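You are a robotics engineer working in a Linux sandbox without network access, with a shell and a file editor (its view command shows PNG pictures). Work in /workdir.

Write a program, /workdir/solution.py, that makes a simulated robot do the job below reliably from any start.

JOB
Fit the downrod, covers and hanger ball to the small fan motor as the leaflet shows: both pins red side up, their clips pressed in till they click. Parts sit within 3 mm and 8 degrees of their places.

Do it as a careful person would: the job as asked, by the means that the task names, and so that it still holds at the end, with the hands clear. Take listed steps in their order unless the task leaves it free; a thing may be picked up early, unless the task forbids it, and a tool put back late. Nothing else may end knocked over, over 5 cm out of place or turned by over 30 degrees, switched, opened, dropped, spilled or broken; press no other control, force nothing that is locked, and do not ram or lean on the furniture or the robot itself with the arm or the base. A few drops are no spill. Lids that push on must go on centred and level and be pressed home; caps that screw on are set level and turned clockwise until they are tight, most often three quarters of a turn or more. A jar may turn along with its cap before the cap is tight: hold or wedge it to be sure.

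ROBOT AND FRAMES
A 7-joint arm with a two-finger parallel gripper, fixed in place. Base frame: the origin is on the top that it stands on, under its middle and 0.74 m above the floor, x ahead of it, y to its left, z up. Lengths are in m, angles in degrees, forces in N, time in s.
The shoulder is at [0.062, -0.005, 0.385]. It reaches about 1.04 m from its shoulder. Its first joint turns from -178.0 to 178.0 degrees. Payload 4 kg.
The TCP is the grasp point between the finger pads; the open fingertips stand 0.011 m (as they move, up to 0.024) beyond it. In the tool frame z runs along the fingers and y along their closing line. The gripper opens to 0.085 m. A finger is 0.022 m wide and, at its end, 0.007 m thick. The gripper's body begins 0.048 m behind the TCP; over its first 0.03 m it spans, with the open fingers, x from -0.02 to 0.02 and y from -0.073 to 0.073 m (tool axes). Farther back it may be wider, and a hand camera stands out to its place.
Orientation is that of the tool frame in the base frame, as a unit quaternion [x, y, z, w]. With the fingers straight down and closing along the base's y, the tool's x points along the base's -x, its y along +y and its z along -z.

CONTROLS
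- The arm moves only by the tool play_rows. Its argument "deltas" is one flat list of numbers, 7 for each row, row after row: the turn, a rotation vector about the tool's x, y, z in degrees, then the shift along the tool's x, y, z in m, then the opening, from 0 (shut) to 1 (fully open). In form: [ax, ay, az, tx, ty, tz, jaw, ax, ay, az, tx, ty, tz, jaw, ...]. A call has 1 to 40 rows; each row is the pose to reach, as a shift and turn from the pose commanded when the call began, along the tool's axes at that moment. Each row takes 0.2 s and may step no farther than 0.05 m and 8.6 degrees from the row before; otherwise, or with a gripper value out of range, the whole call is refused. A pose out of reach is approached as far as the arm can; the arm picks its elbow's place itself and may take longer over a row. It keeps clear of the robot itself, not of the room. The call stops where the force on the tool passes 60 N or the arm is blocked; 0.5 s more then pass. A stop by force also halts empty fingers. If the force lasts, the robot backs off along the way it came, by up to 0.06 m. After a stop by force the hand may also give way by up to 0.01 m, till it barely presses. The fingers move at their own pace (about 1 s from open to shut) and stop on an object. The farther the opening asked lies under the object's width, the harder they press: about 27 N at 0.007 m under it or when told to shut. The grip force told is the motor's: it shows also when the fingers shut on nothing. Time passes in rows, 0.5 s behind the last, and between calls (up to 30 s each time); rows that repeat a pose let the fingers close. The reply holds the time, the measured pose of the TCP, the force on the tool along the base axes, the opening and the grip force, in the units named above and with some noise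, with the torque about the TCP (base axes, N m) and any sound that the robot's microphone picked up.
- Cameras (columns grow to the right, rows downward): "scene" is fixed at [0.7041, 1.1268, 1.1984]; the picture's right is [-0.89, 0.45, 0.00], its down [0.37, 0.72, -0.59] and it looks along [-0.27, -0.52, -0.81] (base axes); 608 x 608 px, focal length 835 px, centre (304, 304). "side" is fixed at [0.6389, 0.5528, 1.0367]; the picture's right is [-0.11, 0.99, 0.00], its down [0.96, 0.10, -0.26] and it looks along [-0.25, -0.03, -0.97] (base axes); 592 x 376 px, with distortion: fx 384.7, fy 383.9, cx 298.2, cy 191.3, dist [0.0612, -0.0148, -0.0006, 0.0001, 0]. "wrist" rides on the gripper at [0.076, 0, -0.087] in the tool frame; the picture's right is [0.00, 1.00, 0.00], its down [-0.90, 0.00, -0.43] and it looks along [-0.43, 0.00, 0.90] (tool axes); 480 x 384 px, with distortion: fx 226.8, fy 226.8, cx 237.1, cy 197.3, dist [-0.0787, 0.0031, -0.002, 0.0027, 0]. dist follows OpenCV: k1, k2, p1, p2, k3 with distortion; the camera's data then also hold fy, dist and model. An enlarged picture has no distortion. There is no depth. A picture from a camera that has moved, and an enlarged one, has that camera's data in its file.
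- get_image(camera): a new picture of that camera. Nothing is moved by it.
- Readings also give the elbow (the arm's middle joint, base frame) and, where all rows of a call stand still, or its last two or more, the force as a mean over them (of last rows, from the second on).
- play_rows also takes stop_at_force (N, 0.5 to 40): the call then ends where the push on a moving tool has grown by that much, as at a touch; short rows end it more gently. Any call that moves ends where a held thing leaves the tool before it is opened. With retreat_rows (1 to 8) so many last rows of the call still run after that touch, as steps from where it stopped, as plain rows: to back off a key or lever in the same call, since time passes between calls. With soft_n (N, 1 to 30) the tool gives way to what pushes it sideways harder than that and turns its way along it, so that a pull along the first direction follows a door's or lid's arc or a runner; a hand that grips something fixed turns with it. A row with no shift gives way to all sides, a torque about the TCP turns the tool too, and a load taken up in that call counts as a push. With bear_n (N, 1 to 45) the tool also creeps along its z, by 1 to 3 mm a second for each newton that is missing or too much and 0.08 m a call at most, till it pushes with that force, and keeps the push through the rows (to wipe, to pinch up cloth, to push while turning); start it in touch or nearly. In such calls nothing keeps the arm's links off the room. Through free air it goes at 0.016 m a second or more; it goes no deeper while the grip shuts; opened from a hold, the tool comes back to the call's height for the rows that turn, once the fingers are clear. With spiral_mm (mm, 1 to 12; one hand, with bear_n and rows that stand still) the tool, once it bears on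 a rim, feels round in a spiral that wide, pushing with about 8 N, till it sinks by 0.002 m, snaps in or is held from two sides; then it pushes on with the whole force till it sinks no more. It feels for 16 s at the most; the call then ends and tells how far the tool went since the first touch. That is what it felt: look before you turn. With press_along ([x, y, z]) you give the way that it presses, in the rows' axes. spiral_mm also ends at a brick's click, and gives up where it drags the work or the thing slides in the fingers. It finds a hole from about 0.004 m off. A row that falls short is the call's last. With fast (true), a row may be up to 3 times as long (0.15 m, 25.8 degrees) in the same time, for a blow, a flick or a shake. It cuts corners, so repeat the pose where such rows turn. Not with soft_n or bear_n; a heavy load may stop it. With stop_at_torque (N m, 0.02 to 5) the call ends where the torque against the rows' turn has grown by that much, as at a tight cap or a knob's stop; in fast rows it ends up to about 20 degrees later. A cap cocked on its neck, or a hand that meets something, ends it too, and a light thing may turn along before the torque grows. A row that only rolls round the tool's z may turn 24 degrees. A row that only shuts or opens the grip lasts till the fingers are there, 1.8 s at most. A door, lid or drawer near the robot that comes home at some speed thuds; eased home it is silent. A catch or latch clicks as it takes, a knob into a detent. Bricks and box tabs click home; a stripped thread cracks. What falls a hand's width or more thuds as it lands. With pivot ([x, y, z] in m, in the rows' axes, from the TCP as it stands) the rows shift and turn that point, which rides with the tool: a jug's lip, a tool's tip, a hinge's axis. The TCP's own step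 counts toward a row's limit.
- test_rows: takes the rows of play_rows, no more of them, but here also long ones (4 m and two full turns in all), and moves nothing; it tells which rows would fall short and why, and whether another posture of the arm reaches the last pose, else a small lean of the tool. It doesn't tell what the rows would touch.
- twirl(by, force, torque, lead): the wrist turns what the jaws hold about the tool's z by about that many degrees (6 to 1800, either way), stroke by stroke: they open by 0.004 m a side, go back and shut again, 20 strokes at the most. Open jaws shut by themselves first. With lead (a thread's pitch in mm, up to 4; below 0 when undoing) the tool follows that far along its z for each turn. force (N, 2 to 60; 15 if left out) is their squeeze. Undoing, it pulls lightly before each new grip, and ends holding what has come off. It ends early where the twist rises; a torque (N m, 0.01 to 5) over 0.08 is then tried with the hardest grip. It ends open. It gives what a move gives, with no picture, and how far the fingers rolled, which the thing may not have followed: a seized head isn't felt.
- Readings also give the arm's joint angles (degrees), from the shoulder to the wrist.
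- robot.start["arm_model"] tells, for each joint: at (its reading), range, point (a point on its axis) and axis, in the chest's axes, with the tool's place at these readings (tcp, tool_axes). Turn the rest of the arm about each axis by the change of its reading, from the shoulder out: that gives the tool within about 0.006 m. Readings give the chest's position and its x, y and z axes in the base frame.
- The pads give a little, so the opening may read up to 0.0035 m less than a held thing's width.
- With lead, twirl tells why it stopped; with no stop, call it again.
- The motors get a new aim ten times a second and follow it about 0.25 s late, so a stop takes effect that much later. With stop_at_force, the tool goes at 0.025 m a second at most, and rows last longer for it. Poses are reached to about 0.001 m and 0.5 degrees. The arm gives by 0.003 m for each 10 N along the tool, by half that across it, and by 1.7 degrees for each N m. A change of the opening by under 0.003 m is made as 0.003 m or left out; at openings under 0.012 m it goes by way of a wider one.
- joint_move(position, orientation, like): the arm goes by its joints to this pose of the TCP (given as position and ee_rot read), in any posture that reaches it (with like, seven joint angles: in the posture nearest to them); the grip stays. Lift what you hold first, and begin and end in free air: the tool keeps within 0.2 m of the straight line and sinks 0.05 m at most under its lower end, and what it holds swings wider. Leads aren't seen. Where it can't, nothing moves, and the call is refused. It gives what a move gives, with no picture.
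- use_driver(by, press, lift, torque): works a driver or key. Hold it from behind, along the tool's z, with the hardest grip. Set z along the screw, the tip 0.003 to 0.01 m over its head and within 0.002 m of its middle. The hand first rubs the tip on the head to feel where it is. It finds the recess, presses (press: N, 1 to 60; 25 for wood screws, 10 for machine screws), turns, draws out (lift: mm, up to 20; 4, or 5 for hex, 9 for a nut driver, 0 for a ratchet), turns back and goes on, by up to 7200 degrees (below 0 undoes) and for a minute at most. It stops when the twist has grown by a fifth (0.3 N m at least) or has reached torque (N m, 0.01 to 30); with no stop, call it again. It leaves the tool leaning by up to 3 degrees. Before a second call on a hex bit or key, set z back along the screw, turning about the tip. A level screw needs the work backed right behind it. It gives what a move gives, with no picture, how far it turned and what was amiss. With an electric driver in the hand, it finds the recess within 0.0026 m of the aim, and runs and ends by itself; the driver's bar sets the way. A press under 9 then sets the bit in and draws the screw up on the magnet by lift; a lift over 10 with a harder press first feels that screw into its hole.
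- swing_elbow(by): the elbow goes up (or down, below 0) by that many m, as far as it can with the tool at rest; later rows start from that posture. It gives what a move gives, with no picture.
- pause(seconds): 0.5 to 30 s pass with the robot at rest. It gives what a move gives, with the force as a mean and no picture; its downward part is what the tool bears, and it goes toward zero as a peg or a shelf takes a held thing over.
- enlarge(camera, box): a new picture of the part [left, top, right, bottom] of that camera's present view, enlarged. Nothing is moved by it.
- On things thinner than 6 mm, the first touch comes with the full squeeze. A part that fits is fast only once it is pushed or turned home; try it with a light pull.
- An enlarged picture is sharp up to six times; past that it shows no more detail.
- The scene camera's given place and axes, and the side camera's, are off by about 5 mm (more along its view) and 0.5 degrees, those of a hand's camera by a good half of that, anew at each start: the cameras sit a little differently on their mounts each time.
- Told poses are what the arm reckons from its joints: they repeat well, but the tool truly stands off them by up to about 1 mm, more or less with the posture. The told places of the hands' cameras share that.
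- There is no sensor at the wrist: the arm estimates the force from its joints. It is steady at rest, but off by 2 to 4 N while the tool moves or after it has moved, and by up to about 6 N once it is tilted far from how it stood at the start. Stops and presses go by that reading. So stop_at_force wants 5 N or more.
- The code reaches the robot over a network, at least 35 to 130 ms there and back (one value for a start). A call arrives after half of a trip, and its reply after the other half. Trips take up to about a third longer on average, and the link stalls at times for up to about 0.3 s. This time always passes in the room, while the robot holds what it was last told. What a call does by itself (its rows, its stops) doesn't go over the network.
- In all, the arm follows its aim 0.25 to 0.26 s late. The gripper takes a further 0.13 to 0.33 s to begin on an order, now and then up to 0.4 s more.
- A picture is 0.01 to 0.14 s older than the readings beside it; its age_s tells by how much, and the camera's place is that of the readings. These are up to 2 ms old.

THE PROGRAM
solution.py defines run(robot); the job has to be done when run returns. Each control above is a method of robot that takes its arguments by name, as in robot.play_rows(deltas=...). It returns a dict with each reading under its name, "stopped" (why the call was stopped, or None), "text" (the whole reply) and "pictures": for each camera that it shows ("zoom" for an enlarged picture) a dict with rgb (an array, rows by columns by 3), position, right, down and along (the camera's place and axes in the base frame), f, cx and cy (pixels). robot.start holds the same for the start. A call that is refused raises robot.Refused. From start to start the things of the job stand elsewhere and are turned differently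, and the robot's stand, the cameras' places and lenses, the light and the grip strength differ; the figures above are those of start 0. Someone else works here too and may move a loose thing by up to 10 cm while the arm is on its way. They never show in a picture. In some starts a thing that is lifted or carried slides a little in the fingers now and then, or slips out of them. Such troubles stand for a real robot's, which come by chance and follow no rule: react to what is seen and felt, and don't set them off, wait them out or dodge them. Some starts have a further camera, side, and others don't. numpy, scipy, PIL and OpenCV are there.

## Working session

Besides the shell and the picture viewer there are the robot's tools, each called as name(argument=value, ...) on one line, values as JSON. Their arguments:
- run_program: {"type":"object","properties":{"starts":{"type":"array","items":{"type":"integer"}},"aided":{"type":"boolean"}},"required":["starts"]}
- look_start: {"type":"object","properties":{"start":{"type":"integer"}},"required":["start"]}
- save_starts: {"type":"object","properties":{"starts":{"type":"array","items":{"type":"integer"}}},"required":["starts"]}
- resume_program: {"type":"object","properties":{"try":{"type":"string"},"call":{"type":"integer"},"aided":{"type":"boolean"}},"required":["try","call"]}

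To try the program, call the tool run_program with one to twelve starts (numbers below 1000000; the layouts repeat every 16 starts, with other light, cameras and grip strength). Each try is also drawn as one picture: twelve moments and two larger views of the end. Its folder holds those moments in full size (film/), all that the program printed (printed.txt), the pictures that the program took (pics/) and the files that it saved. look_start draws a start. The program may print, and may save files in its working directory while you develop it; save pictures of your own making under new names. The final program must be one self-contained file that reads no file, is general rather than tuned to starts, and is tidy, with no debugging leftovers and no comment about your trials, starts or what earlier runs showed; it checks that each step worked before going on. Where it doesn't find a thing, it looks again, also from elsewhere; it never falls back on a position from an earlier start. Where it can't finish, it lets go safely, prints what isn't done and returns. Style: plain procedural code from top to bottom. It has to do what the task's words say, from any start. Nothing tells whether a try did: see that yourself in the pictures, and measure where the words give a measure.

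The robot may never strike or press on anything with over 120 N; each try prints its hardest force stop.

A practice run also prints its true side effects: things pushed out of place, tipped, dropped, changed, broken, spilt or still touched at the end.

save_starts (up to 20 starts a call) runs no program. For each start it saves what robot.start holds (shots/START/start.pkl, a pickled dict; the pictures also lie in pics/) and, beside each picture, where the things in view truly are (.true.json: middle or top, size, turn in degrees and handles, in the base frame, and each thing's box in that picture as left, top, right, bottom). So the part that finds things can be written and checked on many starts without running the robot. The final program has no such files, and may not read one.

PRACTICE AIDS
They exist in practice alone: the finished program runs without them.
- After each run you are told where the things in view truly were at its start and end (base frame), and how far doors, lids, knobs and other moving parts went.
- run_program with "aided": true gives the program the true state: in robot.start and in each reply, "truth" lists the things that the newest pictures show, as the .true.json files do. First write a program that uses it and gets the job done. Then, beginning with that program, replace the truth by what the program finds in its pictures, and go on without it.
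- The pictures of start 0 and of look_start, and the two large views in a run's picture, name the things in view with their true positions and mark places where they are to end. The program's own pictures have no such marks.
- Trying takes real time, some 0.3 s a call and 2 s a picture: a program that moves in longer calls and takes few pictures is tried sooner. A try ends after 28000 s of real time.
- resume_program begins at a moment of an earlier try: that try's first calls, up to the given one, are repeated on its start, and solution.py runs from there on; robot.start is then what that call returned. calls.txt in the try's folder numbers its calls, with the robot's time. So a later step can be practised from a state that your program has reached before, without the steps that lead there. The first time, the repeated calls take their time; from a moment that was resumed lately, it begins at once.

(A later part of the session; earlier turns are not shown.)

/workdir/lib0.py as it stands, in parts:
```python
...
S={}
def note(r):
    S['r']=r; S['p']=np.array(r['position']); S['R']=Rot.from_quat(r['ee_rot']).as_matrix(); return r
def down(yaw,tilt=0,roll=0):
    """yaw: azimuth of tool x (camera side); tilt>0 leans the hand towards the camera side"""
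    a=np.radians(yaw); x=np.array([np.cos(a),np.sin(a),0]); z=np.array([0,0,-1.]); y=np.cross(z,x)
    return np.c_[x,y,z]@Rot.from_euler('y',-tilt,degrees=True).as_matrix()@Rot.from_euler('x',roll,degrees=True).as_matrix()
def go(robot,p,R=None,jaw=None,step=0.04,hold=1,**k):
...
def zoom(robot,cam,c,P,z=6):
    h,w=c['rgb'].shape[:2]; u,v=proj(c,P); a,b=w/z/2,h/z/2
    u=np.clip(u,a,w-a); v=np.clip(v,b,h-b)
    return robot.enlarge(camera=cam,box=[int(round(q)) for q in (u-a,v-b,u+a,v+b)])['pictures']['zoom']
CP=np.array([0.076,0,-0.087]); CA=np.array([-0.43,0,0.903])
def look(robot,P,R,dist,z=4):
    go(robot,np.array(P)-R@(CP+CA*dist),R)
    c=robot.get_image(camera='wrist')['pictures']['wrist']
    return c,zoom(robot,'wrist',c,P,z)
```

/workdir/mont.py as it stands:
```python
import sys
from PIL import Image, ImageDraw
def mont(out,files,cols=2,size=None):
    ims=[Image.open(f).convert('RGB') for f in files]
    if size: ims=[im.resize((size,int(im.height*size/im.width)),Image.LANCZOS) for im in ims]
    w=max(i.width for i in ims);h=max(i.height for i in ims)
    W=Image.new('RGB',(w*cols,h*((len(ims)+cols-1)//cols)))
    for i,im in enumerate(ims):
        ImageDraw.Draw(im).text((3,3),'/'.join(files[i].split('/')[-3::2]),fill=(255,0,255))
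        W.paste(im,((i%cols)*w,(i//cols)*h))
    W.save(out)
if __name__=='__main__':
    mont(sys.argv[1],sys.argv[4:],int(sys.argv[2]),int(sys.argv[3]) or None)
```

View /workdir/v/a.png

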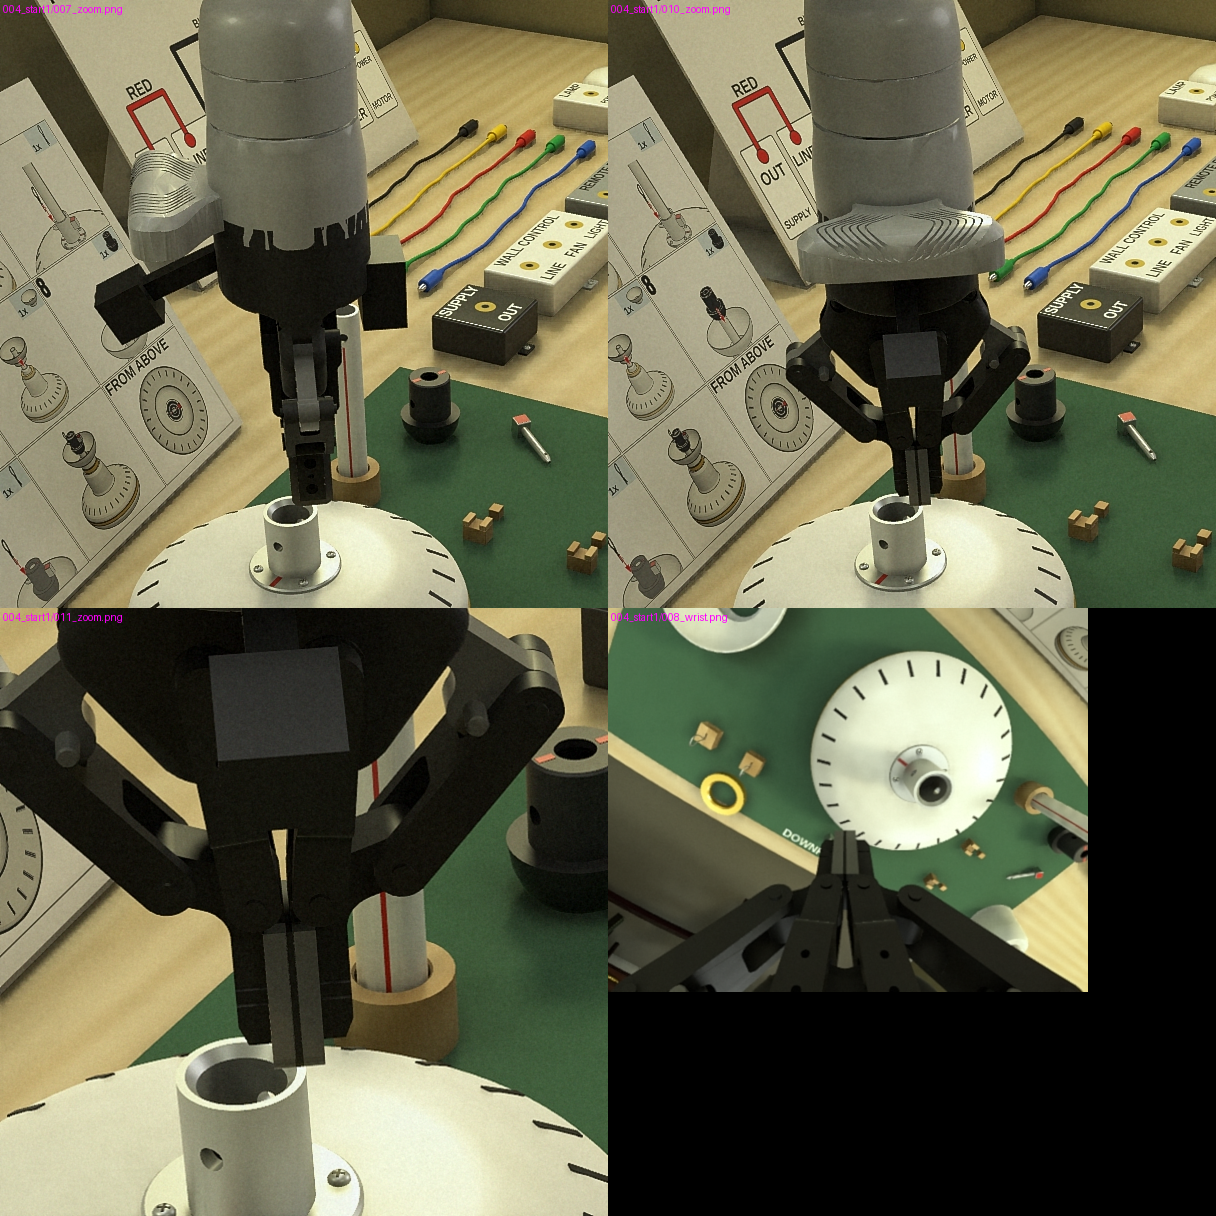

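View /workdir/v/b.png

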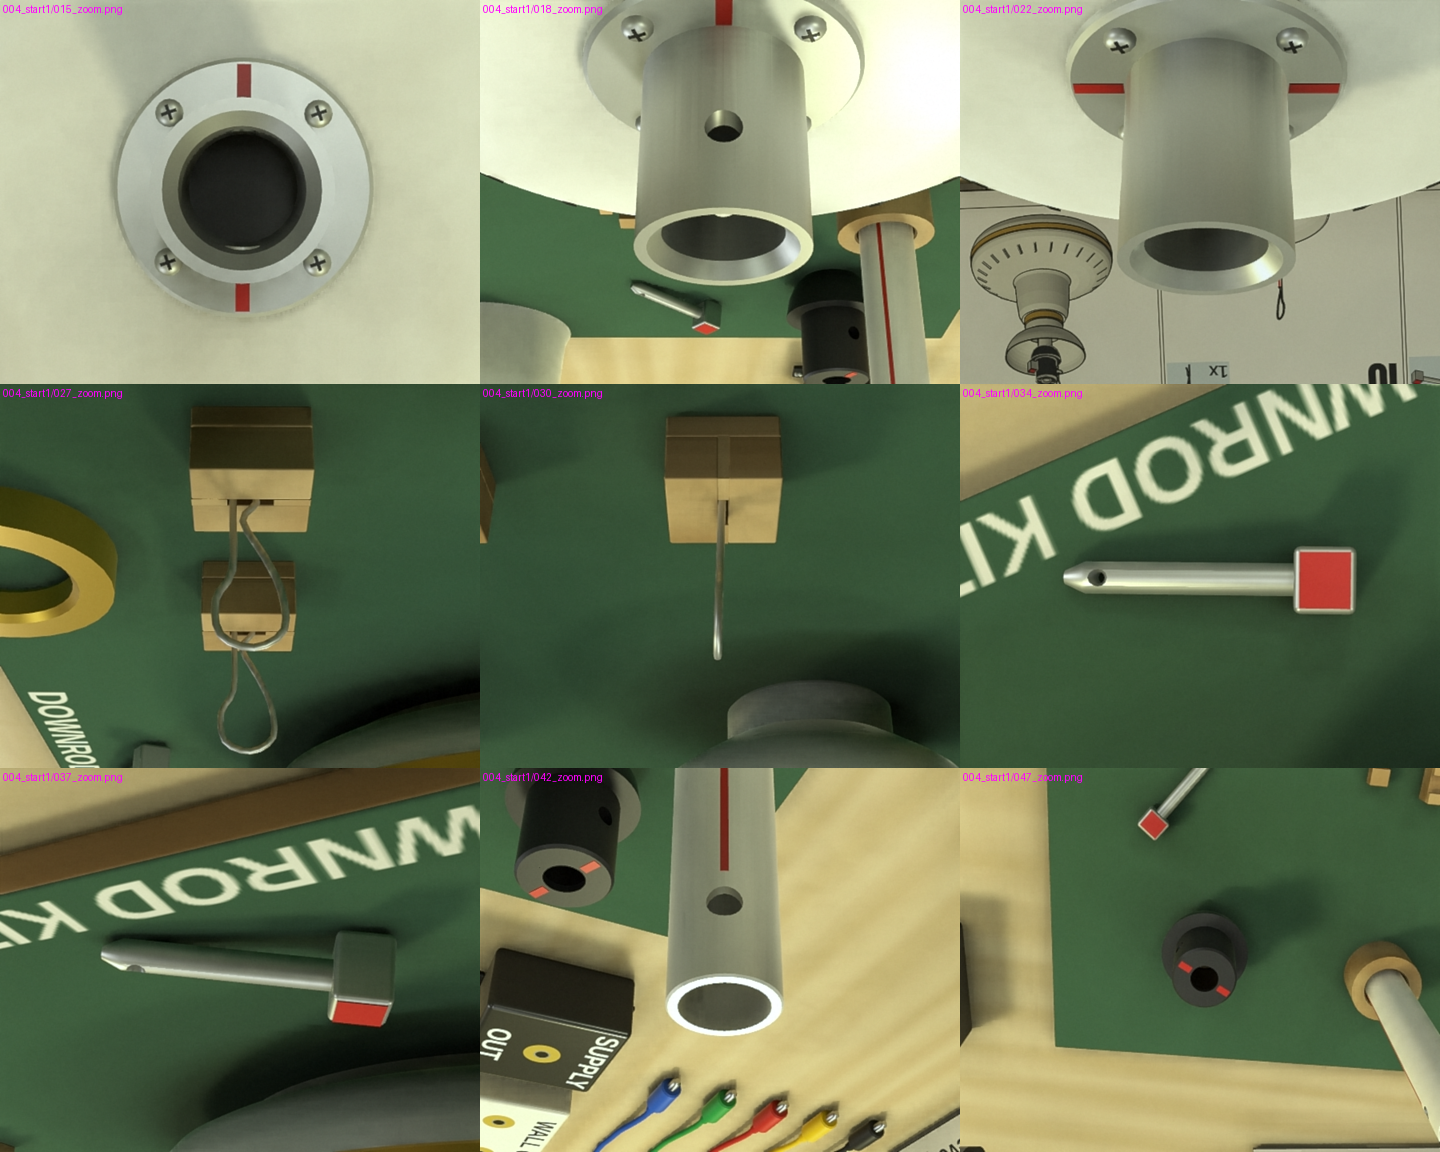

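```bash
cd /workdir
cat lib0.py > solution.py; cat >> solution.py <<'E'
def run(robot):
    note(robot.start); S['jaw']=1
    M=np.array([0.44,-0.232,0])
    C={'p':S['p'].copy(),'R':S['R'].copy()}
    def mv(p,R=None,n=1,hold=0,tag=''):
        if R is None: R=C['R']
        d=C['R'].T@(np.array(p)-C['p']); w=Rot.from_matrix(C['R'].T@R).as_rotvec(degrees=True)
        rows=[np.r_[w*min(1,(i+1)/n),d*min(1,(i+1)/n),1] for i in range(n+hold)]
        r=note(robot.play_rows(deltas=[float(v) for v in np.ravel(rows)]))
        print(tag,'d',np.round((p-C['p'])*1000,1),n,hold,'err',np.round((S['p']-p)*1000,1),np.round(Rot.from_matrix(S['R']@R.T).as_rotvec(degrees=True),2),r['force'],r['t'])
        C['p']=np.array(p);C['R']=R
    def ps(s):
        r=note(robot.pause(seconds=s)); print('  pause',s,np.round((S['p']-C['p'])*1000,1),np.round(Rot.from_matrix(S['R']@C['R'].T).as_rotvec(degrees=True),2),r['force'])
    mv(M+[0,0,0.25],down(180),4)
    for s in (0.5,0.5,1,2,4): ps(s)
    mv(C['p']+[0,0,0],n=3)
    mv(C['p']+[0.05,0,0],n=2)
    for s in (0.5,1,2): ps(s)
    mv(C['p']+[-0.05,0,0],n=20)
    ps(1)
    for i in range(4): mv(C['p']+[0.0003,0,0])
    for i in range(4): mv(C['p']+[-0.0003,0,0])
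    for i in range(3): mv(C['p']+[0,0.001,0])
    for i in range(3): mv(C['p']+[0,0,-0.002],n=2)
    for i in range(3): mv(C['p']+[0.0003,0,-0.002],n=2)
    for i in range(3): mv(C['p']+[0,0.0003,-0.002],n=2)
    mv(C['p']+[0,0,0.01],n=2)
    mv(C['p']+[0,0,-0.01],n=5)
    print(robot.test_rows(deltas=[0,0,0,-0.5,0,0,1])['text'])
    r=robot.test_rows(deltas=[0,0,0,-0.1,0,0,1]); print(r)
    for j in (0.8,0.6,0.4,0.2,0.1,0.02):
        r=robot.play_rows(deltas=[0,0,0,0,0,0,j]); print(j,r['width'],r['t'])
E
```

```text
(no output)
```

run_program(starts=[1])

```text
start 1: the program ran to its end; ended at 53 s after 43 calls; force stops 0; side effects: none; picture: runs/005_start1/film.png
truly, at the start (base frame, m): short downrod middle [0.615, -0.167, 0.085], turned 25.0 degrees; cross pin middle [0.452, -0.389, 0.014], turned 156.0 degrees; coupling cover middle [0.787, -0.363, 0.053], turned -99.0 degrees; trim ring middle [0.28, -0.405, 0.014], turned 96.0 degrees; white canopy middle [0.205, -0.197, 0.035], turned 0.0 degrees; hanger ball middle [0.715, -0.177, 0.035], turned -30.0 degrees; cross pin middle [0.732, -0.257, 0.014], turned 51.0 degrees; spring clip middle [0.235, -0.344, 0.034], turned 0.0 degrees; spring clip middle [0.295, -0.344, 0.034], turned 0.0 degrees; small fan motor middle [0.44, -0.232, 0.066], turned 0.0 degrees; green kit board middle [0.44, -0.262, 0.017], turned 0.0 degrees; downrod leaflet middle [0.454, 0.046, 0.133], turned 5.0 degrees
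truly, at the end (base frame, m): short downrod middle [0.615, -0.167, 0.085], turned 25.0 degrees; cross pin middle [0.452, -0.389, 0.014], turned 156.0 degrees; coupling cover middle [0.787, -0.363, 0.053], turned -99.0 degrees; trim ring middle [0.28, -0.405, 0.014], turned 96.0 degrees; white canopy middle [0.205, -0.197, 0.035], turned 0.0 degrees; hanger ball middle [0.715, -0.177, 0.035], turned -30.0 degrees; cross pin middle [0.732, -0.257, 0.014], turned 51.0 degrees; spring clip middle [0.235, -0.344, 0.034], turned 0.0 degrees; spring clip middle [0.295, -0.344, 0.034], turned 0.0 degrees; small fan motor middle [0.44, -0.232, 0.066], turned 0.0 degrees; green kit board middle [0.44, -0.262, 0.017], turned 0.0 degrees; downrod leaflet middle [0.454, 0.046, 0.133], turned 5.0 degrees
4] [ 0.    0.   -0.23] [-0.3, -0.3, 0.3]
  pause 2 [ 0.   0.1 -0.4] [ 0.    0.   -0.23] [-0.3, -0.2, 0.3]
 d [-50.   0.   0.] 20 0 err [ 0.4 -0.5 -0.1] [-0.   -0.11 -0.34] [0.8, -0.5, -0.4] 23.9
  pause 1 [ 0.5 -0.4 -0.3] [ 0.    0.   -0.23] [0.8, -0.5, -0.5]
 d [0.3 0.  0. ] 1 0 err [ 0.2 -0.4 -0.3] [ 0.    0.   -0.23] [0.8, -0.4, -0.4] 26.2
 d [0.3 0.  0. ] 1 0 err [-0.1 -0.4 -0.3] [ 0.    0.   -0.23] [0.8, -0.5, -0.4] 27.0
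 d [0.3 0.  0. ] 1 0 err [0.5 0.3 0. ] [ 0.    0.   -0.23] [-0.1, -0.3, -0.4] 27.7
 d [0.3 0.  0. ] 1 0 err [ 0.1  0.2 -0.1] [ 0.    0.   -0.23] [-0.1, -0.3, -0.4] 28.4
 d [-0.3  0.   0. ] 1 0 err [0.4 0.3 0. ] [ 0.    0.   -0.23] [-0.2, -0.3, -0.4] 29.2
 d [-0.3  0.   0. ] 1 0 err [0.7 0.2 0. ] [ 0.    0.   -0.23] [-0.1, -0.3, -0.5] 29.9
 d [-0.3  0.   0. ] 1 0 err [ 0.  -0.3 -0.1] [ 0.    0.   -0.23] [-0.2, -0.4, -0.5] 30.7
 d [-0.3  0.   0. ] 1 0 err [ 0.3 -0.3 -0.1] [ 0.    0.   -0.23] [-0.2, -0.5, -0.4] 31.4
 d [0. 1. 0.] 1 0 err [-0.1 -0.2 -0.2] [ 0.    0.   -0.23] [-0.2, -0.9, 0.0] 32.2
 d [0. 1. 0.] 1 0 err [ 0.4  0.  -0.4] [ 0.    0.   -0.23] [-0.7, -0.8, 0.1] 32.9
 d [0. 1. 0.] 1 0 err [-0.1 -0.1 -0.1] [ 0.    0.   -0.23] [-0.5, -1.0, 0.4] 33.7
 d [ 0.  0. -2.] 2 0 err [-0.1 -0.1 -0.2] [ 0.    0.   -0.23] [-1.2, -1.3, 0.6] 34.6
 d [ 0.  0. -2.] 2 0 err [ 0.1 -0.2 -0.2] [ 0.    0.   -0.23] [-0.5, -1.2, 0.4] 35.6
 d [ 0.  0. -2.] 2 0 err [ 0.  -0.1 -0.3] [ 0.    0.   -0.23] [-0.6, -0.9, 0.4] 36.5
 d [ 0.3  0.  -2. ] 2 0 err [ 0.  -0.1 -0.1] [ 0.    0.   -0.23] [-0.9, -1.0, 0.8] 37.5
 d [ 0.3  0.  -2. ] 2 0 err [-0.3 -0.4 -0.5] [ 0.    0.   -0.23] [-0.6, -1.1, 0.9] 38.4
 d [ 0.3  0.  -2. ] 2 0 err [ 0.2  0.1 -0.6] [ 0.    0.   -0.23] [-0.5, -1.1, 1.0] 39.4
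 d [ 0.   0.3 -2. ] 2 0 err [ 0.2 -0.1  0.5] [ 0.    0.   -0.23] [0.0, -0.9, 1.3] 40.3
 d [ 0.   0.3 -2. ] 2 0 err [ 0.2  0.4 -0.2] [ 0.    0.   -0.23] [-0.2, -1.2, 1.1] 41.2
 d [ 0.   0.3 -2. ] 2 0 err [ 0.2  0.  -0.3] [ 0.    0.   -0.23] [-0.2, 0.1, 1.6] 42.2
 d [ 0.  0. 10.] 2 0 err [-0.  -0.3  0.7] [-0.   -0.11 -0.23] [-1.1, 0.8, -0.4] 43.1
 d [  0.   0. -10.] 5 0 err [ 0.2 -0.2  0.3] [ 0.    0.   -0.23] [-0.9, 0.1, 0.8] 44.7
would fall short: row 1 (row 1: joint 4 at its end (1 is at the shoulder); short by 0.198 m and 0.0 degrees; no clear posture reaches the last pose from here)
{'stopped': None, 'text': 'every row is in reach', 'every row is in reach': '', 'pictures': {}}
0.8 0.0683 45.9
0.6 0.0512 47.4
0.4 0.0339 48.6
0.2 0.0171 49.9
0.1 0.0084 51.1
0.02 0.0025 52.6
```

```bash
cd /workdir; cat $(ls -d runs/* | tail -1)/printed.txt | head -36
```

```text
 d [-34.5  31.5 -91.1] 4 0 err [0.3 0.3 0. ] [ 0.    0.   -0.23] [-0.4, -0.2, -0.1] 1.4
  pause 0.5 [0.3 0.3 0. ] [ 0.    0.   -0.23] [-0.3, -0.2, 0.0]
  pause 0.5 [0.3 0.3 0. ] [ 0.    0.   -0.23] [-0.4, -0.3, 0.0]
  pause 1 [0.3 0.3 0. ] [ 0.    0.   -0.23] [-0.4, -0.3, 0.1]
  pause 2 [0.3 0.3 0. ] [ 0.    0.   -0.23] [-0.3, -0.3, 0.0]
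  pause 4 [0.3 0.3 0. ] [ 0.    0.   -0.23] [-0.3, -0.1, 0.0]
 d [0. 0. 0.] 3 0 err [0.3 0.3 0. ] [ 0.    0.   -0.23] [-0.4, -0.1, 0.0] 13.3
 d [50.  0.  0.] 2 0 err [ 0.6  0.3 -0.7] [ 0.    0.11 -0.23] [-0.2, -0.2, 0.2] 14.2
  pause 0.5 [ 0.   0.1 -0.4] [ 0.    0.   -0.23] [-0.3, -0.2, 0.3]
  pause 1 [ 0.   0.1 -0.4] [ 0.    0.   -0.23] [-0.3, -0.3, 0.3]
  pause 2 [ 0.   0.1 -0.4] [ 0.    0.   -0.23] [-0.3, -0.2, 0.3]
 d [-50.   0.   0.] 20 0 err [ 0.4 -0.5 -0.1] [-0.   -0.11 -0.34] [0.8, -0.5, -0.4] 23.9
  pause 1 [ 0.5 -0.4 -0.3] [ 0.    0.   -0.23] [0.8, -0.5, -0.5]
 d [0.3 0.  0. ] 1 0 err [ 0.2 -0.4 -0.3] [ 0.    0.   -0.23] [0.8, -0.4, -0.4] 26.2
 d [0.3 0.  0. ] 1 0 err [-0.1 -0.4 -0.3] [ 0.    0.   -0.23] [0.8, -0.5, -0.4] 27.0
 d [0.3 0.  0. ] 1 0 err [0.5 0.3 0. ] [ 0.    0.   -0.23] [-0.1, -0.3, -0.4] 27.7
 d [0.3 0.  0. ] 1 0 err [ 0.1  0.2 -0.1] [ 0.    0.   -0.23] [-0.1, -0.3, -0.4] 28.4
 d [-0.3  0.   0. ] 1 0 err [0.4 0.3 0. ] [ 0.    0.   -0.23] [-0.2, -0.3, -0.4] 29.2
 d [-0.3  0.   0. ] 1 0 err [0.7 0.2 0. ] [ 0.    0.   -0.23] [-0.1, -0.3, -0.5] 29.9
 d [-0.3  0.   0. ] 1 0 err [ 0.  -0.3 -0.1] [ 0.    0.   -0.23] [-0.2, -0.4, -0.5] 30.7
 d [-0.3  0.   0. ] 1 0 err [ 0.3 -0.3 -0.1] [ 0.    0.   -0.23] [-0.2, -0.5, -0.4] 31.4
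 d [0. 1. 0.] 1 0 err [-0.1 -0.2 -0.2] [ 0.    0.   -0.23] [-0.2, -0.9, 0.0] 32.2
 d [0. 1. 0.] 1 0 err [ 0.4  0.  -0.4] [ 0.    0.   -0.23] [-0.7, -0.8, 0.1] 32.9
 d [0. 1. 0.] 1 0 err [-0.1 -0.1 -0.1] [ 0.    0.   -0.23] [-0.5, -1.0, 0.4] 33.7
 d [ 0.  0. -2.] 2 0 err [-0.1 -0.1 -0.2] [ 0.    0.   -0.23] [-1.2, -1.3, 0.6] 34.6
 d [ 0.  0. -2.] 2 0 err [ 0.1 -0.2 -0.2] [ 0.    0.   -0.23] [-0.5, -1.2, 0.4] 35.6
 d [ 0.  0. -2.] 2 0 err [ 0.  -0.1 -0.3] [ 0.    0.   -0.23] [-0.6, -0.9, 0.4] 36.5
 d [ 0.3  0.  -2. ] 2 0 err [ 0.  -0.1 -0.1] [ 0.    0.   -0.23] [-0.9, -1.0, 0.8] 37.5
 d [ 0.3  0.  -2. ] 2 0 err [-0.3 -0.4 -0.5] [ 0.    0.   -0.23] [-0.6, -1.1, 0.9] 38.4
 d [ 0.3  0.  -2. ] 2 0 err [ 0.2  0.1 -0.6] [ 0.    0.   -0.23] [-0.5, -1.1, 1.0] 39.4
 d [ 0.   0.3 -2. ] 2 0 err [ 0.2 -0.1  0.5] [ 0.    0.   -0.23] [0.0, -0.9, 1.3] 40.3
 d [ 0.   0.3 -2. ] 2 0 err [ 0.2  0.4 -0.2] [ 0.    0.   -0.23] [-0.2, -1.2, 1.1] 41.2
 d [ 0.   0.3 -2. ] 2 0 err [ 0.2  0.  -0.3] [ 0.    0.   -0.23] [-0.2, 0.1, 1.6] 42.2
 d [ 0.  0. 10.] 2 0 err [-0.  -0.3  0.7] [-0.   -0.11 -0.23] [-1.1, 0.8, -0.4] 43.1
 d [  0.   0. -10.] 5 0 err [ 0.2 -0.2  0.3] [ 0.    0.   -0.23] [-0.9, 0.1, 0.8] 44.7
would fall short: row 1 (row 1: joint 4 at its end (1 is at the shoulder); short by 0.198 m and 0.0 degrees; no clear posture reaches the last pose from here)
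```

```bash
cd /workdir
cat > dev.py <<'E'
import json,numpy as np,cv2
from PIL import Image
def load(path):
    c=json.load(open(path[:-4]+'.json')); c={k:(np.array(v) if isinstance(v,list) else v) for k,v in c.items()}
    c['rgb']=np.array(Image.open(path).convert('RGB')); return c
def pr(c,P):
    d=np.array(P)-c['position']; z=d@c['along']
    return np.stack([c['f']*(d@c['right'])/z+c['cx']-.5,c['f']*(d@c['down'])/z+c['cy']-.5],-1)
def rect(c,O,ex,ey,xr,yr,res=0.1,grid=5,shift=(0,0)):
    """rectified picture on a plane, mm grid"""
    xs=np.arange(xr[0],xr[1],res); ys=np.arange(yr[1],yr[0],-res)
    X,Y=np.meshgrid(xs,ys); P=np.array(O)+(X[...,None]*np.array(ex)+Y[...,None]*np.array(ey))/1000
    uv=(pr(c,P)+shift).astype(np.float32); im=cv2.remap(c['rgb'],uv[...,0],uv[...,1],cv2.INTER_CUBIC)
    ov=im.copy()
    for x in range(int(np.ceil(xr[0]/grid))*grid,int(xr[1]),grid):
        u=int(round((x-xr[0])/res)); cv2.line(ov,(u,0),(u,len(ys)),(0,255,255),1); 
    for y in range(int(np.ceil(yr[0]/grid))*grid,int(yr[1]),grid):
        v=int(round((yr[1]-y)/res)); cv2.line(ov,(0,v),(len(xs),v),(0,255,255),1)
    im=cv2.addWeighted(im,.75,ov,.25,0)
    for x in range(int(np.ceil(xr[0]/grid))*grid,int(xr[1]),grid): cv2.putText(im,str(x),(int((x-xr[0])/res)+1,10),0,.35,(255,0,255))
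    for y in range(int(np.ceil(yr[0]/grid))*grid,int(yr[1]),grid): cv2.putText(im,str(y),(0,int((yr[1]-y)/res)-1),0,.35,(255,0,255))
    return im
def tile(ims,cols,out):
    h=max(i.shape[0] for i in ims);w=max(i.shape[1] for i in ims)
    W=np.zeros((h*((len(ims)+cols-1)//cols),w*cols,3),np.uint8)
    for k,i in enumerate(ims): W[(k//cols)*h:(k//cols)*h+i.shape[0],(k%cols)*w:(k%cols)*w+i.shape[1]]=i
    Image.fromarray(W).save(out)
E
cat lib0.py > solution.py; cat >> solution.py <<'E'
def jm(robot,p,R):
    r=note(robot.joint_move(position=[float(v) for v in p],orientation=[float(v) for v in Rot.from_matrix(R).as_quat()]))
    print('jm',np.round((S['p']-p)*1000,1),r['t'],r['joint angles'])
def run(robot):
    note(robot.start); S['jaw']=1
    sc=robot.start['pictures']['scene']
    def lk(P,R,d,z):
        p=np.array(P)-R@(CP+CA*d)
        go(robot,[*S['p'][:2],0.25])
        try: jm(robot,[p[0],p[1],0.25],R)
        except robot.Refused as e: print('refused',e); return
        look(robot,P,R,d,z)
    lk([0.302,0.675,0.053],down(-20,55),0.25,3.5)
    lk([0.302,0.675,0.09],down(70,-25),0.2,3.5)
    lk([0.227,0.765,0.035],down(10,55),0.17,4)
    lk([0.227,0.765,0.035],down(150,50),0.17,4)
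    lk([0.227,0.765,0.06],down(70,-25),0.17,5)
    lk([0.219,0.284,0.035],down(0,55),0.25,3.5)
    lk([0.219,0.284,0.035],down(70,-25),0.25,3)
    lk([0.382,0.227,0.014],down(30,-25),0.17,4)
    lk([0.382,0.227,0.014],down(0,40),0.17,4)
    # clip
    P=np.array([0.394-0.001,0.285,0.047])
    R=down(90,-30); go(robot,[*S['p'][:2],0.25]); jm(robot,[*P[:2],0.25],R)
    go(robot,P-R[:,2]*0.017+[0,0,0.03],R,jaw=0.35,hold=4)
    c=robot.get_image(camera='wrist')['pictures']['wrist']; zoom(robot,'wrist',c,P,3)
    go(robot,P-R[:,2]*0.017,R,step=0.01)
    c=robot.get_image(camera='wrist')['pictures']['wrist']; zoom(robot,'wrist',c,P,4)
    go(robot,S['p'],R,jaw=0,hold=6)
    zoom(robot,'wrist',c,P,4);zoom(robot,'scene',sc,P,8)
    go(robot,S['p']+[0,0,0.06],R,step=0.01)
    zoom(robot,'wrist',c,P,4);zoom(robot,'scene',sc,P+[0,0,0.05],8)
    go(robot,S['p']+[0,0,0.1],R,step=0.02)
    a=sc['position']-S['p']; az=np.degrees(np.arctan2(a[1],a[0])); el=np.degrees(np.arctan2(a[2],np.hypot(*a[:2])))
    go(robot,S['p'],down(az,-30-el))
    zoom(robot,'scene',sc,S['p']+S['R'][:,2]*0.02,8)
    zoom(robot,'scene',sc,S['p']-S['R'][:,2]*0.05,3.5)
    go(robot,S['p'],S['R']@Rot.from_euler('z',90,degrees=True).as_matrix())
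    zoom(robot,'scene',sc,S['p']+S['R'][:,2]*0.02,8)
    zoom(robot,'scene',sc,S['p']-S['R'][:,2]*0.05,3.5)
    print(S['p'],S['r']['ee_rot'])
E
```

```text
(no output)
```

run_program(starts=[0], aided=true)

```text
start 0: the program ran to its end; ended at 68 s after 54 calls; force stops 0; side effects: dr clip is still touched; picture: runs/006_start0/film.png
truly, at the start (base frame, m): short downrod middle [0.217, 0.665, 0.085], turned 115.0 degrees; cross pin middle [0.151, 0.723, 0.012], turned -53.0 degrees; coupling cover middle [0.302, 0.675, 0.053], turned 2.0 degrees; trim ring middle [0.382, 0.227, 0.014], turned -148.0 degrees; white canopy middle [0.219, 0.284, 0.035], turned -157.0 degrees; hanger ball middle [0.227, 0.765, 0.035], turned 60.0 degrees; cross pin middle [0.487, 0.557, 0.01], turned 171.0 degrees; small fan motor middle [0.282, 0.49, 0.066], turned 90.0 degrees; green kit board middle [0.312, 0.49, 0.017], turned 90.0 degrees
truly, at the end (base frame, m): short downrod middle [0.217, 0.665, 0.085], turned 115.0 degrees; cross pin middle [0.151, 0.723, 0.012], turned -53.0 degrees; coupling cover middle [0.302, 0.675, 0.053], turned 2.0 degrees; trim ring middle [0.382, 0.227, 0.014], turned -148.0 degrees; white canopy middle [0.219, 0.284, 0.035], turned -157.0 degrees; hanger ball middle [0.227, 0.765, 0.035], turned 60.0 degrees; cross pin middle [0.487, 0.557, 0.01], turned 171.0 degrees; spring clip middle [0.391, 0.305, 0.216], turned 69.0 degrees; spring clip middle [0.394, 0.344, 0.034], turned 90.0 degrees; small fan motor middle [0.282, 0.49, 0.066], turned 90.0 degrees; green kit board middle [0.312, 0.49, 0.017], turned 90.0 degrees; downrod leaflet middle [0.002, 0.454, 0.133], turned 88.0 degrees
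.2]
go [0.3507 0.284  0.0888] err [-0.   1.   0.1] [ 0.15 -0.23  0.05] F [3.1, 1.0, 1.9] w 0.0853 0.1 None [18.1, 76.1, -21.0, 63.9, -6.0, 89.8, -29.9] [] 1.5
go [0.3507 0.285  0.25  ] err [ 0.4 -0.2  1.1] [-0.15 -0.   -0.05] F [2.6, 1.2, 1.5] w 0.0853 0.2 None [16.5, 60.6, -24.2, 66.3, -9.6, 101.7, -36.0] [] 1.2
refused it found no way there; nothing moved
go [0.3511 0.2848 0.25  ] err [ 0.3  0.2 -1.1] [0.   0.15 0.  ] F [3.1, 0.3, 1.8] w 0.0853 0.0 None [16.6, 60.9, -24.2, 66.2, -9.6, 101.6, -35.9] [] 0.6
jm [ 0.1 -0.   0.4] 33.1 [-11.5, 20.3, -61.9, 137.6, 75.6, 25.3, -83.8]
go [0.3554 0.2116 0.0731] err [-1.5  1.1 -0.3] [0.45 0.36 0.28] F [-0.6, -0.7, -0.4] w 0.0853 0.1 None [-8.0, 96.1, -81.6, 144.9, 124.4, 96.8, -105.6] [] 2.8
go [0.3539 0.2127 0.25  ] err [0.3 0.5 0. ] [-0.11 -0.03 -0.02] F [-0.5, -0.5, -1.8] w 0.0853 0.0 None [-13.6, 67.5, -108.8, 137.6, 86.2, 88.0, -97.8] [] 1.2
jm [ 0.3 -0.1 -0.5] 43.5 [8.7, 55.8, -28.9, 66.8, 2.8, 96.2, -33.9]
go [0.4225 0.227  0.0668] err [-0.9 -0.4 -0.1] [-0.23  0.13 -0.28] F [2.5, 0.4, 0.9] w 0.0853 0.1 None [10.3, 72.2, -24.8, 67.8, 7.0, 79.8, -30.4] [] 1.3
go [0.4216 0.2266 0.25  ] err [ 0.2 -0.5  0.8] [-0.   -0.15  0.  ] F [2.0, 0.8, 1.9] w 0.0853 0.0 None [8.8, 55.6, -28.6, 67.0, 2.6, 96.4, -34.3] [] 1.3
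jm [-0.2  0.1  0.4] 51.5 [-24.2, 46.5, -71.8, 117.9, 40.1, 30.1, 24.3]
go [0.393  0.2765 0.0917] err [ 0.3  0.  -1.1] [ 0.18 -0.18  0.04] F [1.0, -0.9, -1.4] w 0.0296 0.0 None [-4.5, 54.4, -34.3, 123.5, 55.3, -2.2, 19.6] [] 1.7
go [0.393  0.2765 0.0617] err [-0.2  0.6  0.7] [-0.18  0.14  0.12] F [0.1, -0.5, -1.4] w 0.0292 0.1 None [-0.1, 57.0, -28.1, 122.7, 54.6, -6.9, 20.9] [] 1.0
go [0.3928 0.2771 0.0624] err [ 1.  -0.6  0.4] [ 0.18 -0.22  0.19] F [3.4, -0.6, -2.1] w 0.0132 26.7 None [0.2, 56.7, -27.1, 123.1, 54.4, -8.4, 21.3] [] 3.4
go [0.3938 0.2765 0.1228] err [-1.2  0.1 -0.5] [ 0.25 -0.02 -0.26] F [0.7, -0.1, -1.5] w 0.0132 27.0 None [-9.7, 52.4, -42.7, 123.7, 54.0, 4.7, 19.2] [] 3.9
go [0.3926 0.2766 0.2223] err [0.7 0.6 0.2] [-0.16  0.24 -0.27] F [1.7, 0.1, -1.1] w 0.0013 20.3 None [-23.3, 48.6, -67.9, 120.0, 44.5, 26.4, 22.5] [] 3.1
go [0.3933 0.2772 0.2225] err [ 0.8 -0.1 -0.2] [-0.01 -0.11  0.52] F [0.1, 0.3, -2.5] w 0.0013 20.1 None [-35.1, 78.3, -42.9, 142.5, 53.8, -45.5, 50.7] [] 3.7
go [0.3941 0.2771 0.2223] err [-0.7  0.2  0.5] [-0.15 -0.14 -0.4 ] F [0.4, 0.4, -2.2] w 0.0013 19.5 None [-45.8, 93.7, -60.6, 142.7, 24.8, -30.4, -5.8] [] 4.7
[0.3934 0.2773 0.2228] [0.77, -0.134, 0.11, -0.613]
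```

```bash
cd /workdir; F=($(ls $PWD/runs/006_start0/pics/*zoom*.png)); echo ${#F[@]}; python3 mont.py v/a.png 4 360 ${F[@]:0:8}; python3 mont.py v/b.png 4 380 ${F[@]: -10}; grep -n refused runs/006_start0/printed.txt
```

```text
15
2:refused it found no way there; nothing moved
7:refused it found no way there; nothing moved
9:refused it found no way there; nothing moved
17:refused it found no way there; nothing moved
```

View /workdir/v/a.png

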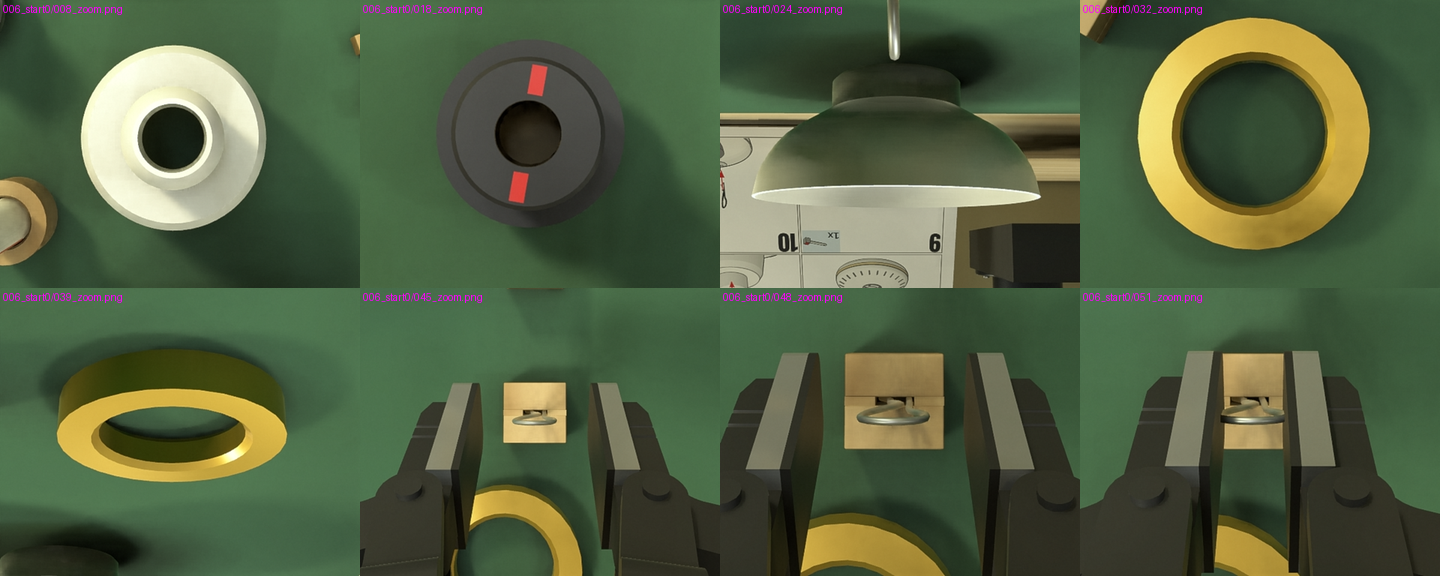

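View /workdir/v/b.png

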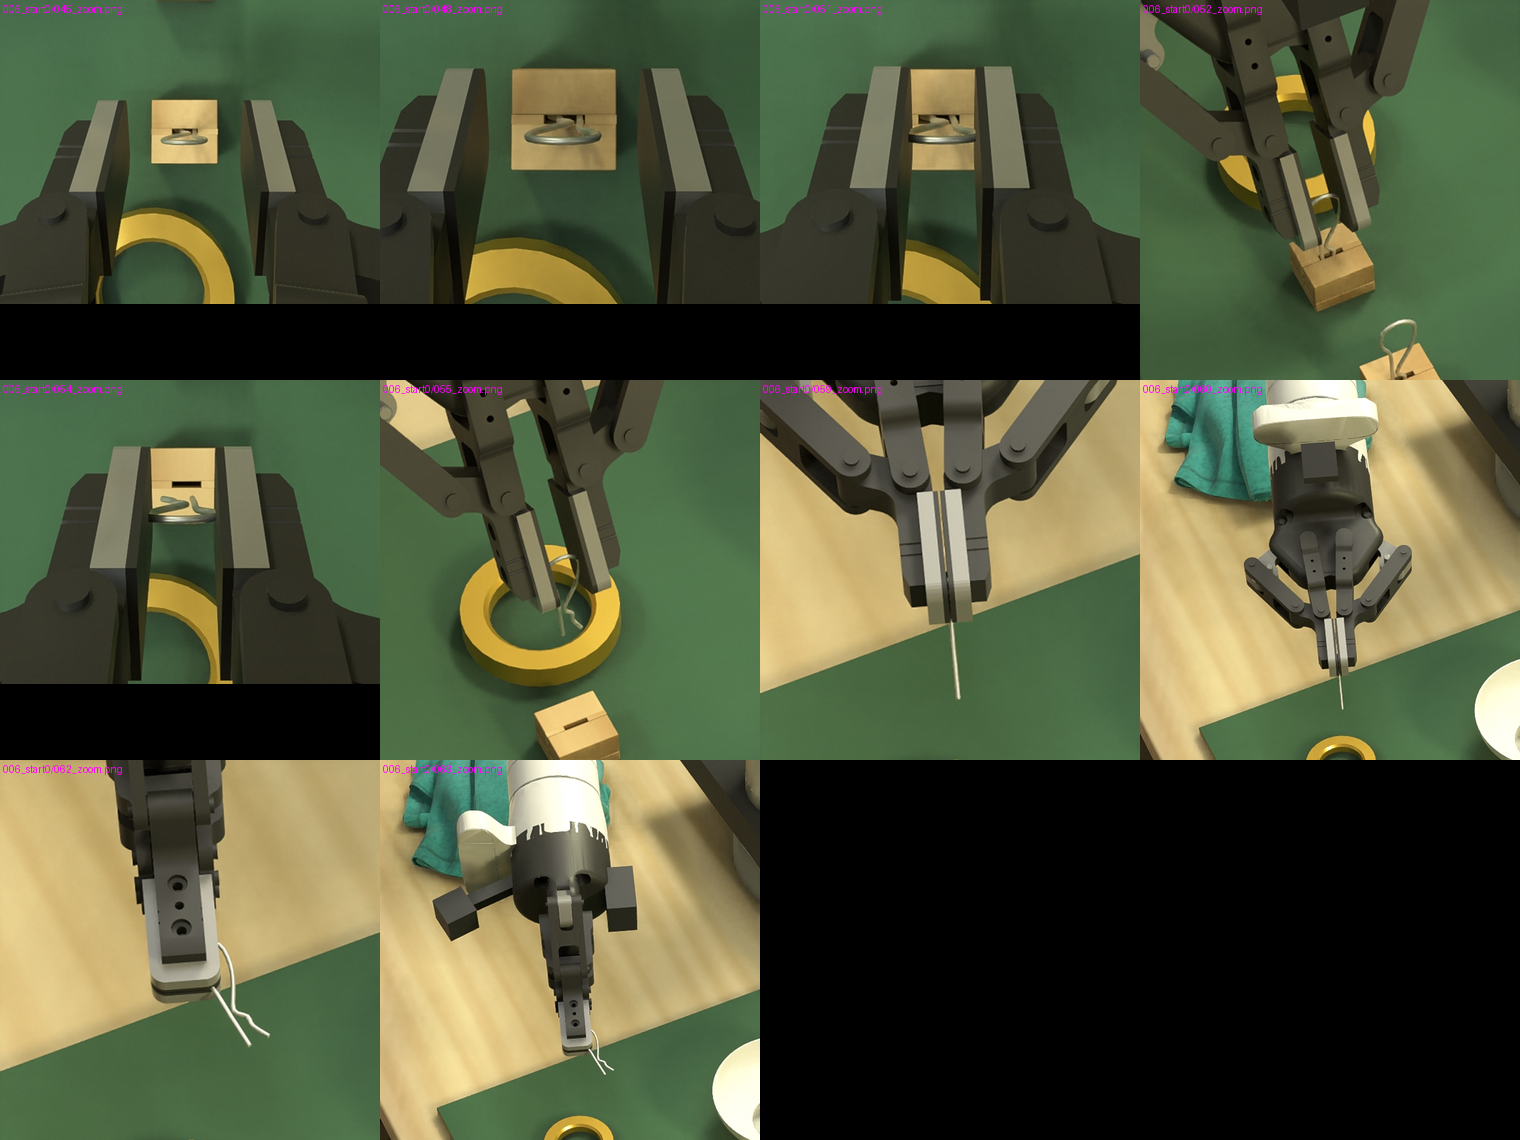

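```bash
cd /workdir
python3 - <<'E'
import pickle,glob,numpy as np
from dev import *
for s in (0,1,2,3,4,5,16,17):
    st=pickle.load(open(f'shots/{s}/start.pkl','rb')); c=st['pictures']['wrist']; m=st['arm_model']
    R=np.array(m['tool_axes']).T
    print(np.round(R.T@(c['position']-st['position'])*1000,1),np.round(R.T@c['along'],4),np.round(R.T@c['right'],4),np.round((np.array(m['tcp'])+st['chest position']-st['position'])*1000,1),c['cx'],c['cy'],st['width'])
Z=[0,0,1]
def side(c,O,xr,yr,res):
    a=np.array(O)-c['position']; e=np.array([a[1],-a[0],0]);e/=np.linalg.norm(e)
    return rect(c,O,e,Z,xr,yr,res)
r='runs/004_start1/pics/';q='runs/006_start0/pics/';w='runs/002_start11/pics/'
ims=[side(load(r+'018_zoom.png'),[.44-.016,-.232,0],(-25,25),(80,130),.1),
 side(load(r+'022_zoom.png'),[.44,-.232,0],(-30,30),(75,135),.12),
 side(load(r+'027_zoom.png'),[.235,-.344,0],(-25,25),(10,60),.1),
 rect(load(r+'034_zoom.png'),[.452,-.389,.014],[-.9135,.4067,0],[-.4067,-.9135,0],(-30,32),(-30,30),.124),
 side(load(q+'024_zoom.png'),[.219,.284,0.009],(-70,70),(-40,100),.28),
 side(load(r+'042_zoom.png'),[.615-.0095,-.167-.0044,0.009],(-25,25),(115,165),.1)]
tile(ims,3,'v/a.png')
E
```

```text
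[ 76.2   0.8 -86.4] [-4.304e-01 -1.000e-04  9.027e-01] [2.e-04 1.e+00 1.e-04] [ 0.   0.2 -0.1] 237.1 197.3 0.0853
[ 76.5   0.3 -86.3] [-4.287e-01 -5.000e-04  9.034e-01] [-1.4e-03  1.0e+00 -1.0e-04] [0.2 0.1 0.2] 237.1 197.3 0.0851
[ 76.6   0.2 -86.4] [-0.429  -0.0012  0.9033] [0.     1.     0.0013] [-0.1 -0.1 -0. ] 237.1 197.3 0.0852
[ 76.2   0.1 -86.2] [-4.286e-01  5.000e-04  9.035e-01] [-5.e-04  1.e+00 -9.e-04] [-0.4 -0.2 -0.1] 237.1 197.3 0.0852
[ 75.5   0.4 -85.6] [-4.291e-01 -8.000e-04  9.033e-01] [0.e+00 1.e+00 9.e-04] [-0.1 -0.3 -0. ] 237.1 197.3 0.0852
[ 76.5   0.3 -86.2] [-4.298e-01  1.000e-04  9.029e-01] [2.e-04 1.e+00 0.e+00] [-0.2 -0.2  0. ] 237.1 197.3 0.085
[ 76.3   0.3 -86.2] [-0.43    0.      0.9029] [-1.8e-03  1.0e+00 -9.0e-04] [-0.1  0.  -0. ] 237.1 197.3 0.0853
[ 75.8  -0.2 -86.2] [-4.306e-01 -1.000e-04  9.025e-01] [2.e-04 1.e+00 2.e-04] [0.1 0.1 0.1] 237.1 197.3 0.085
```

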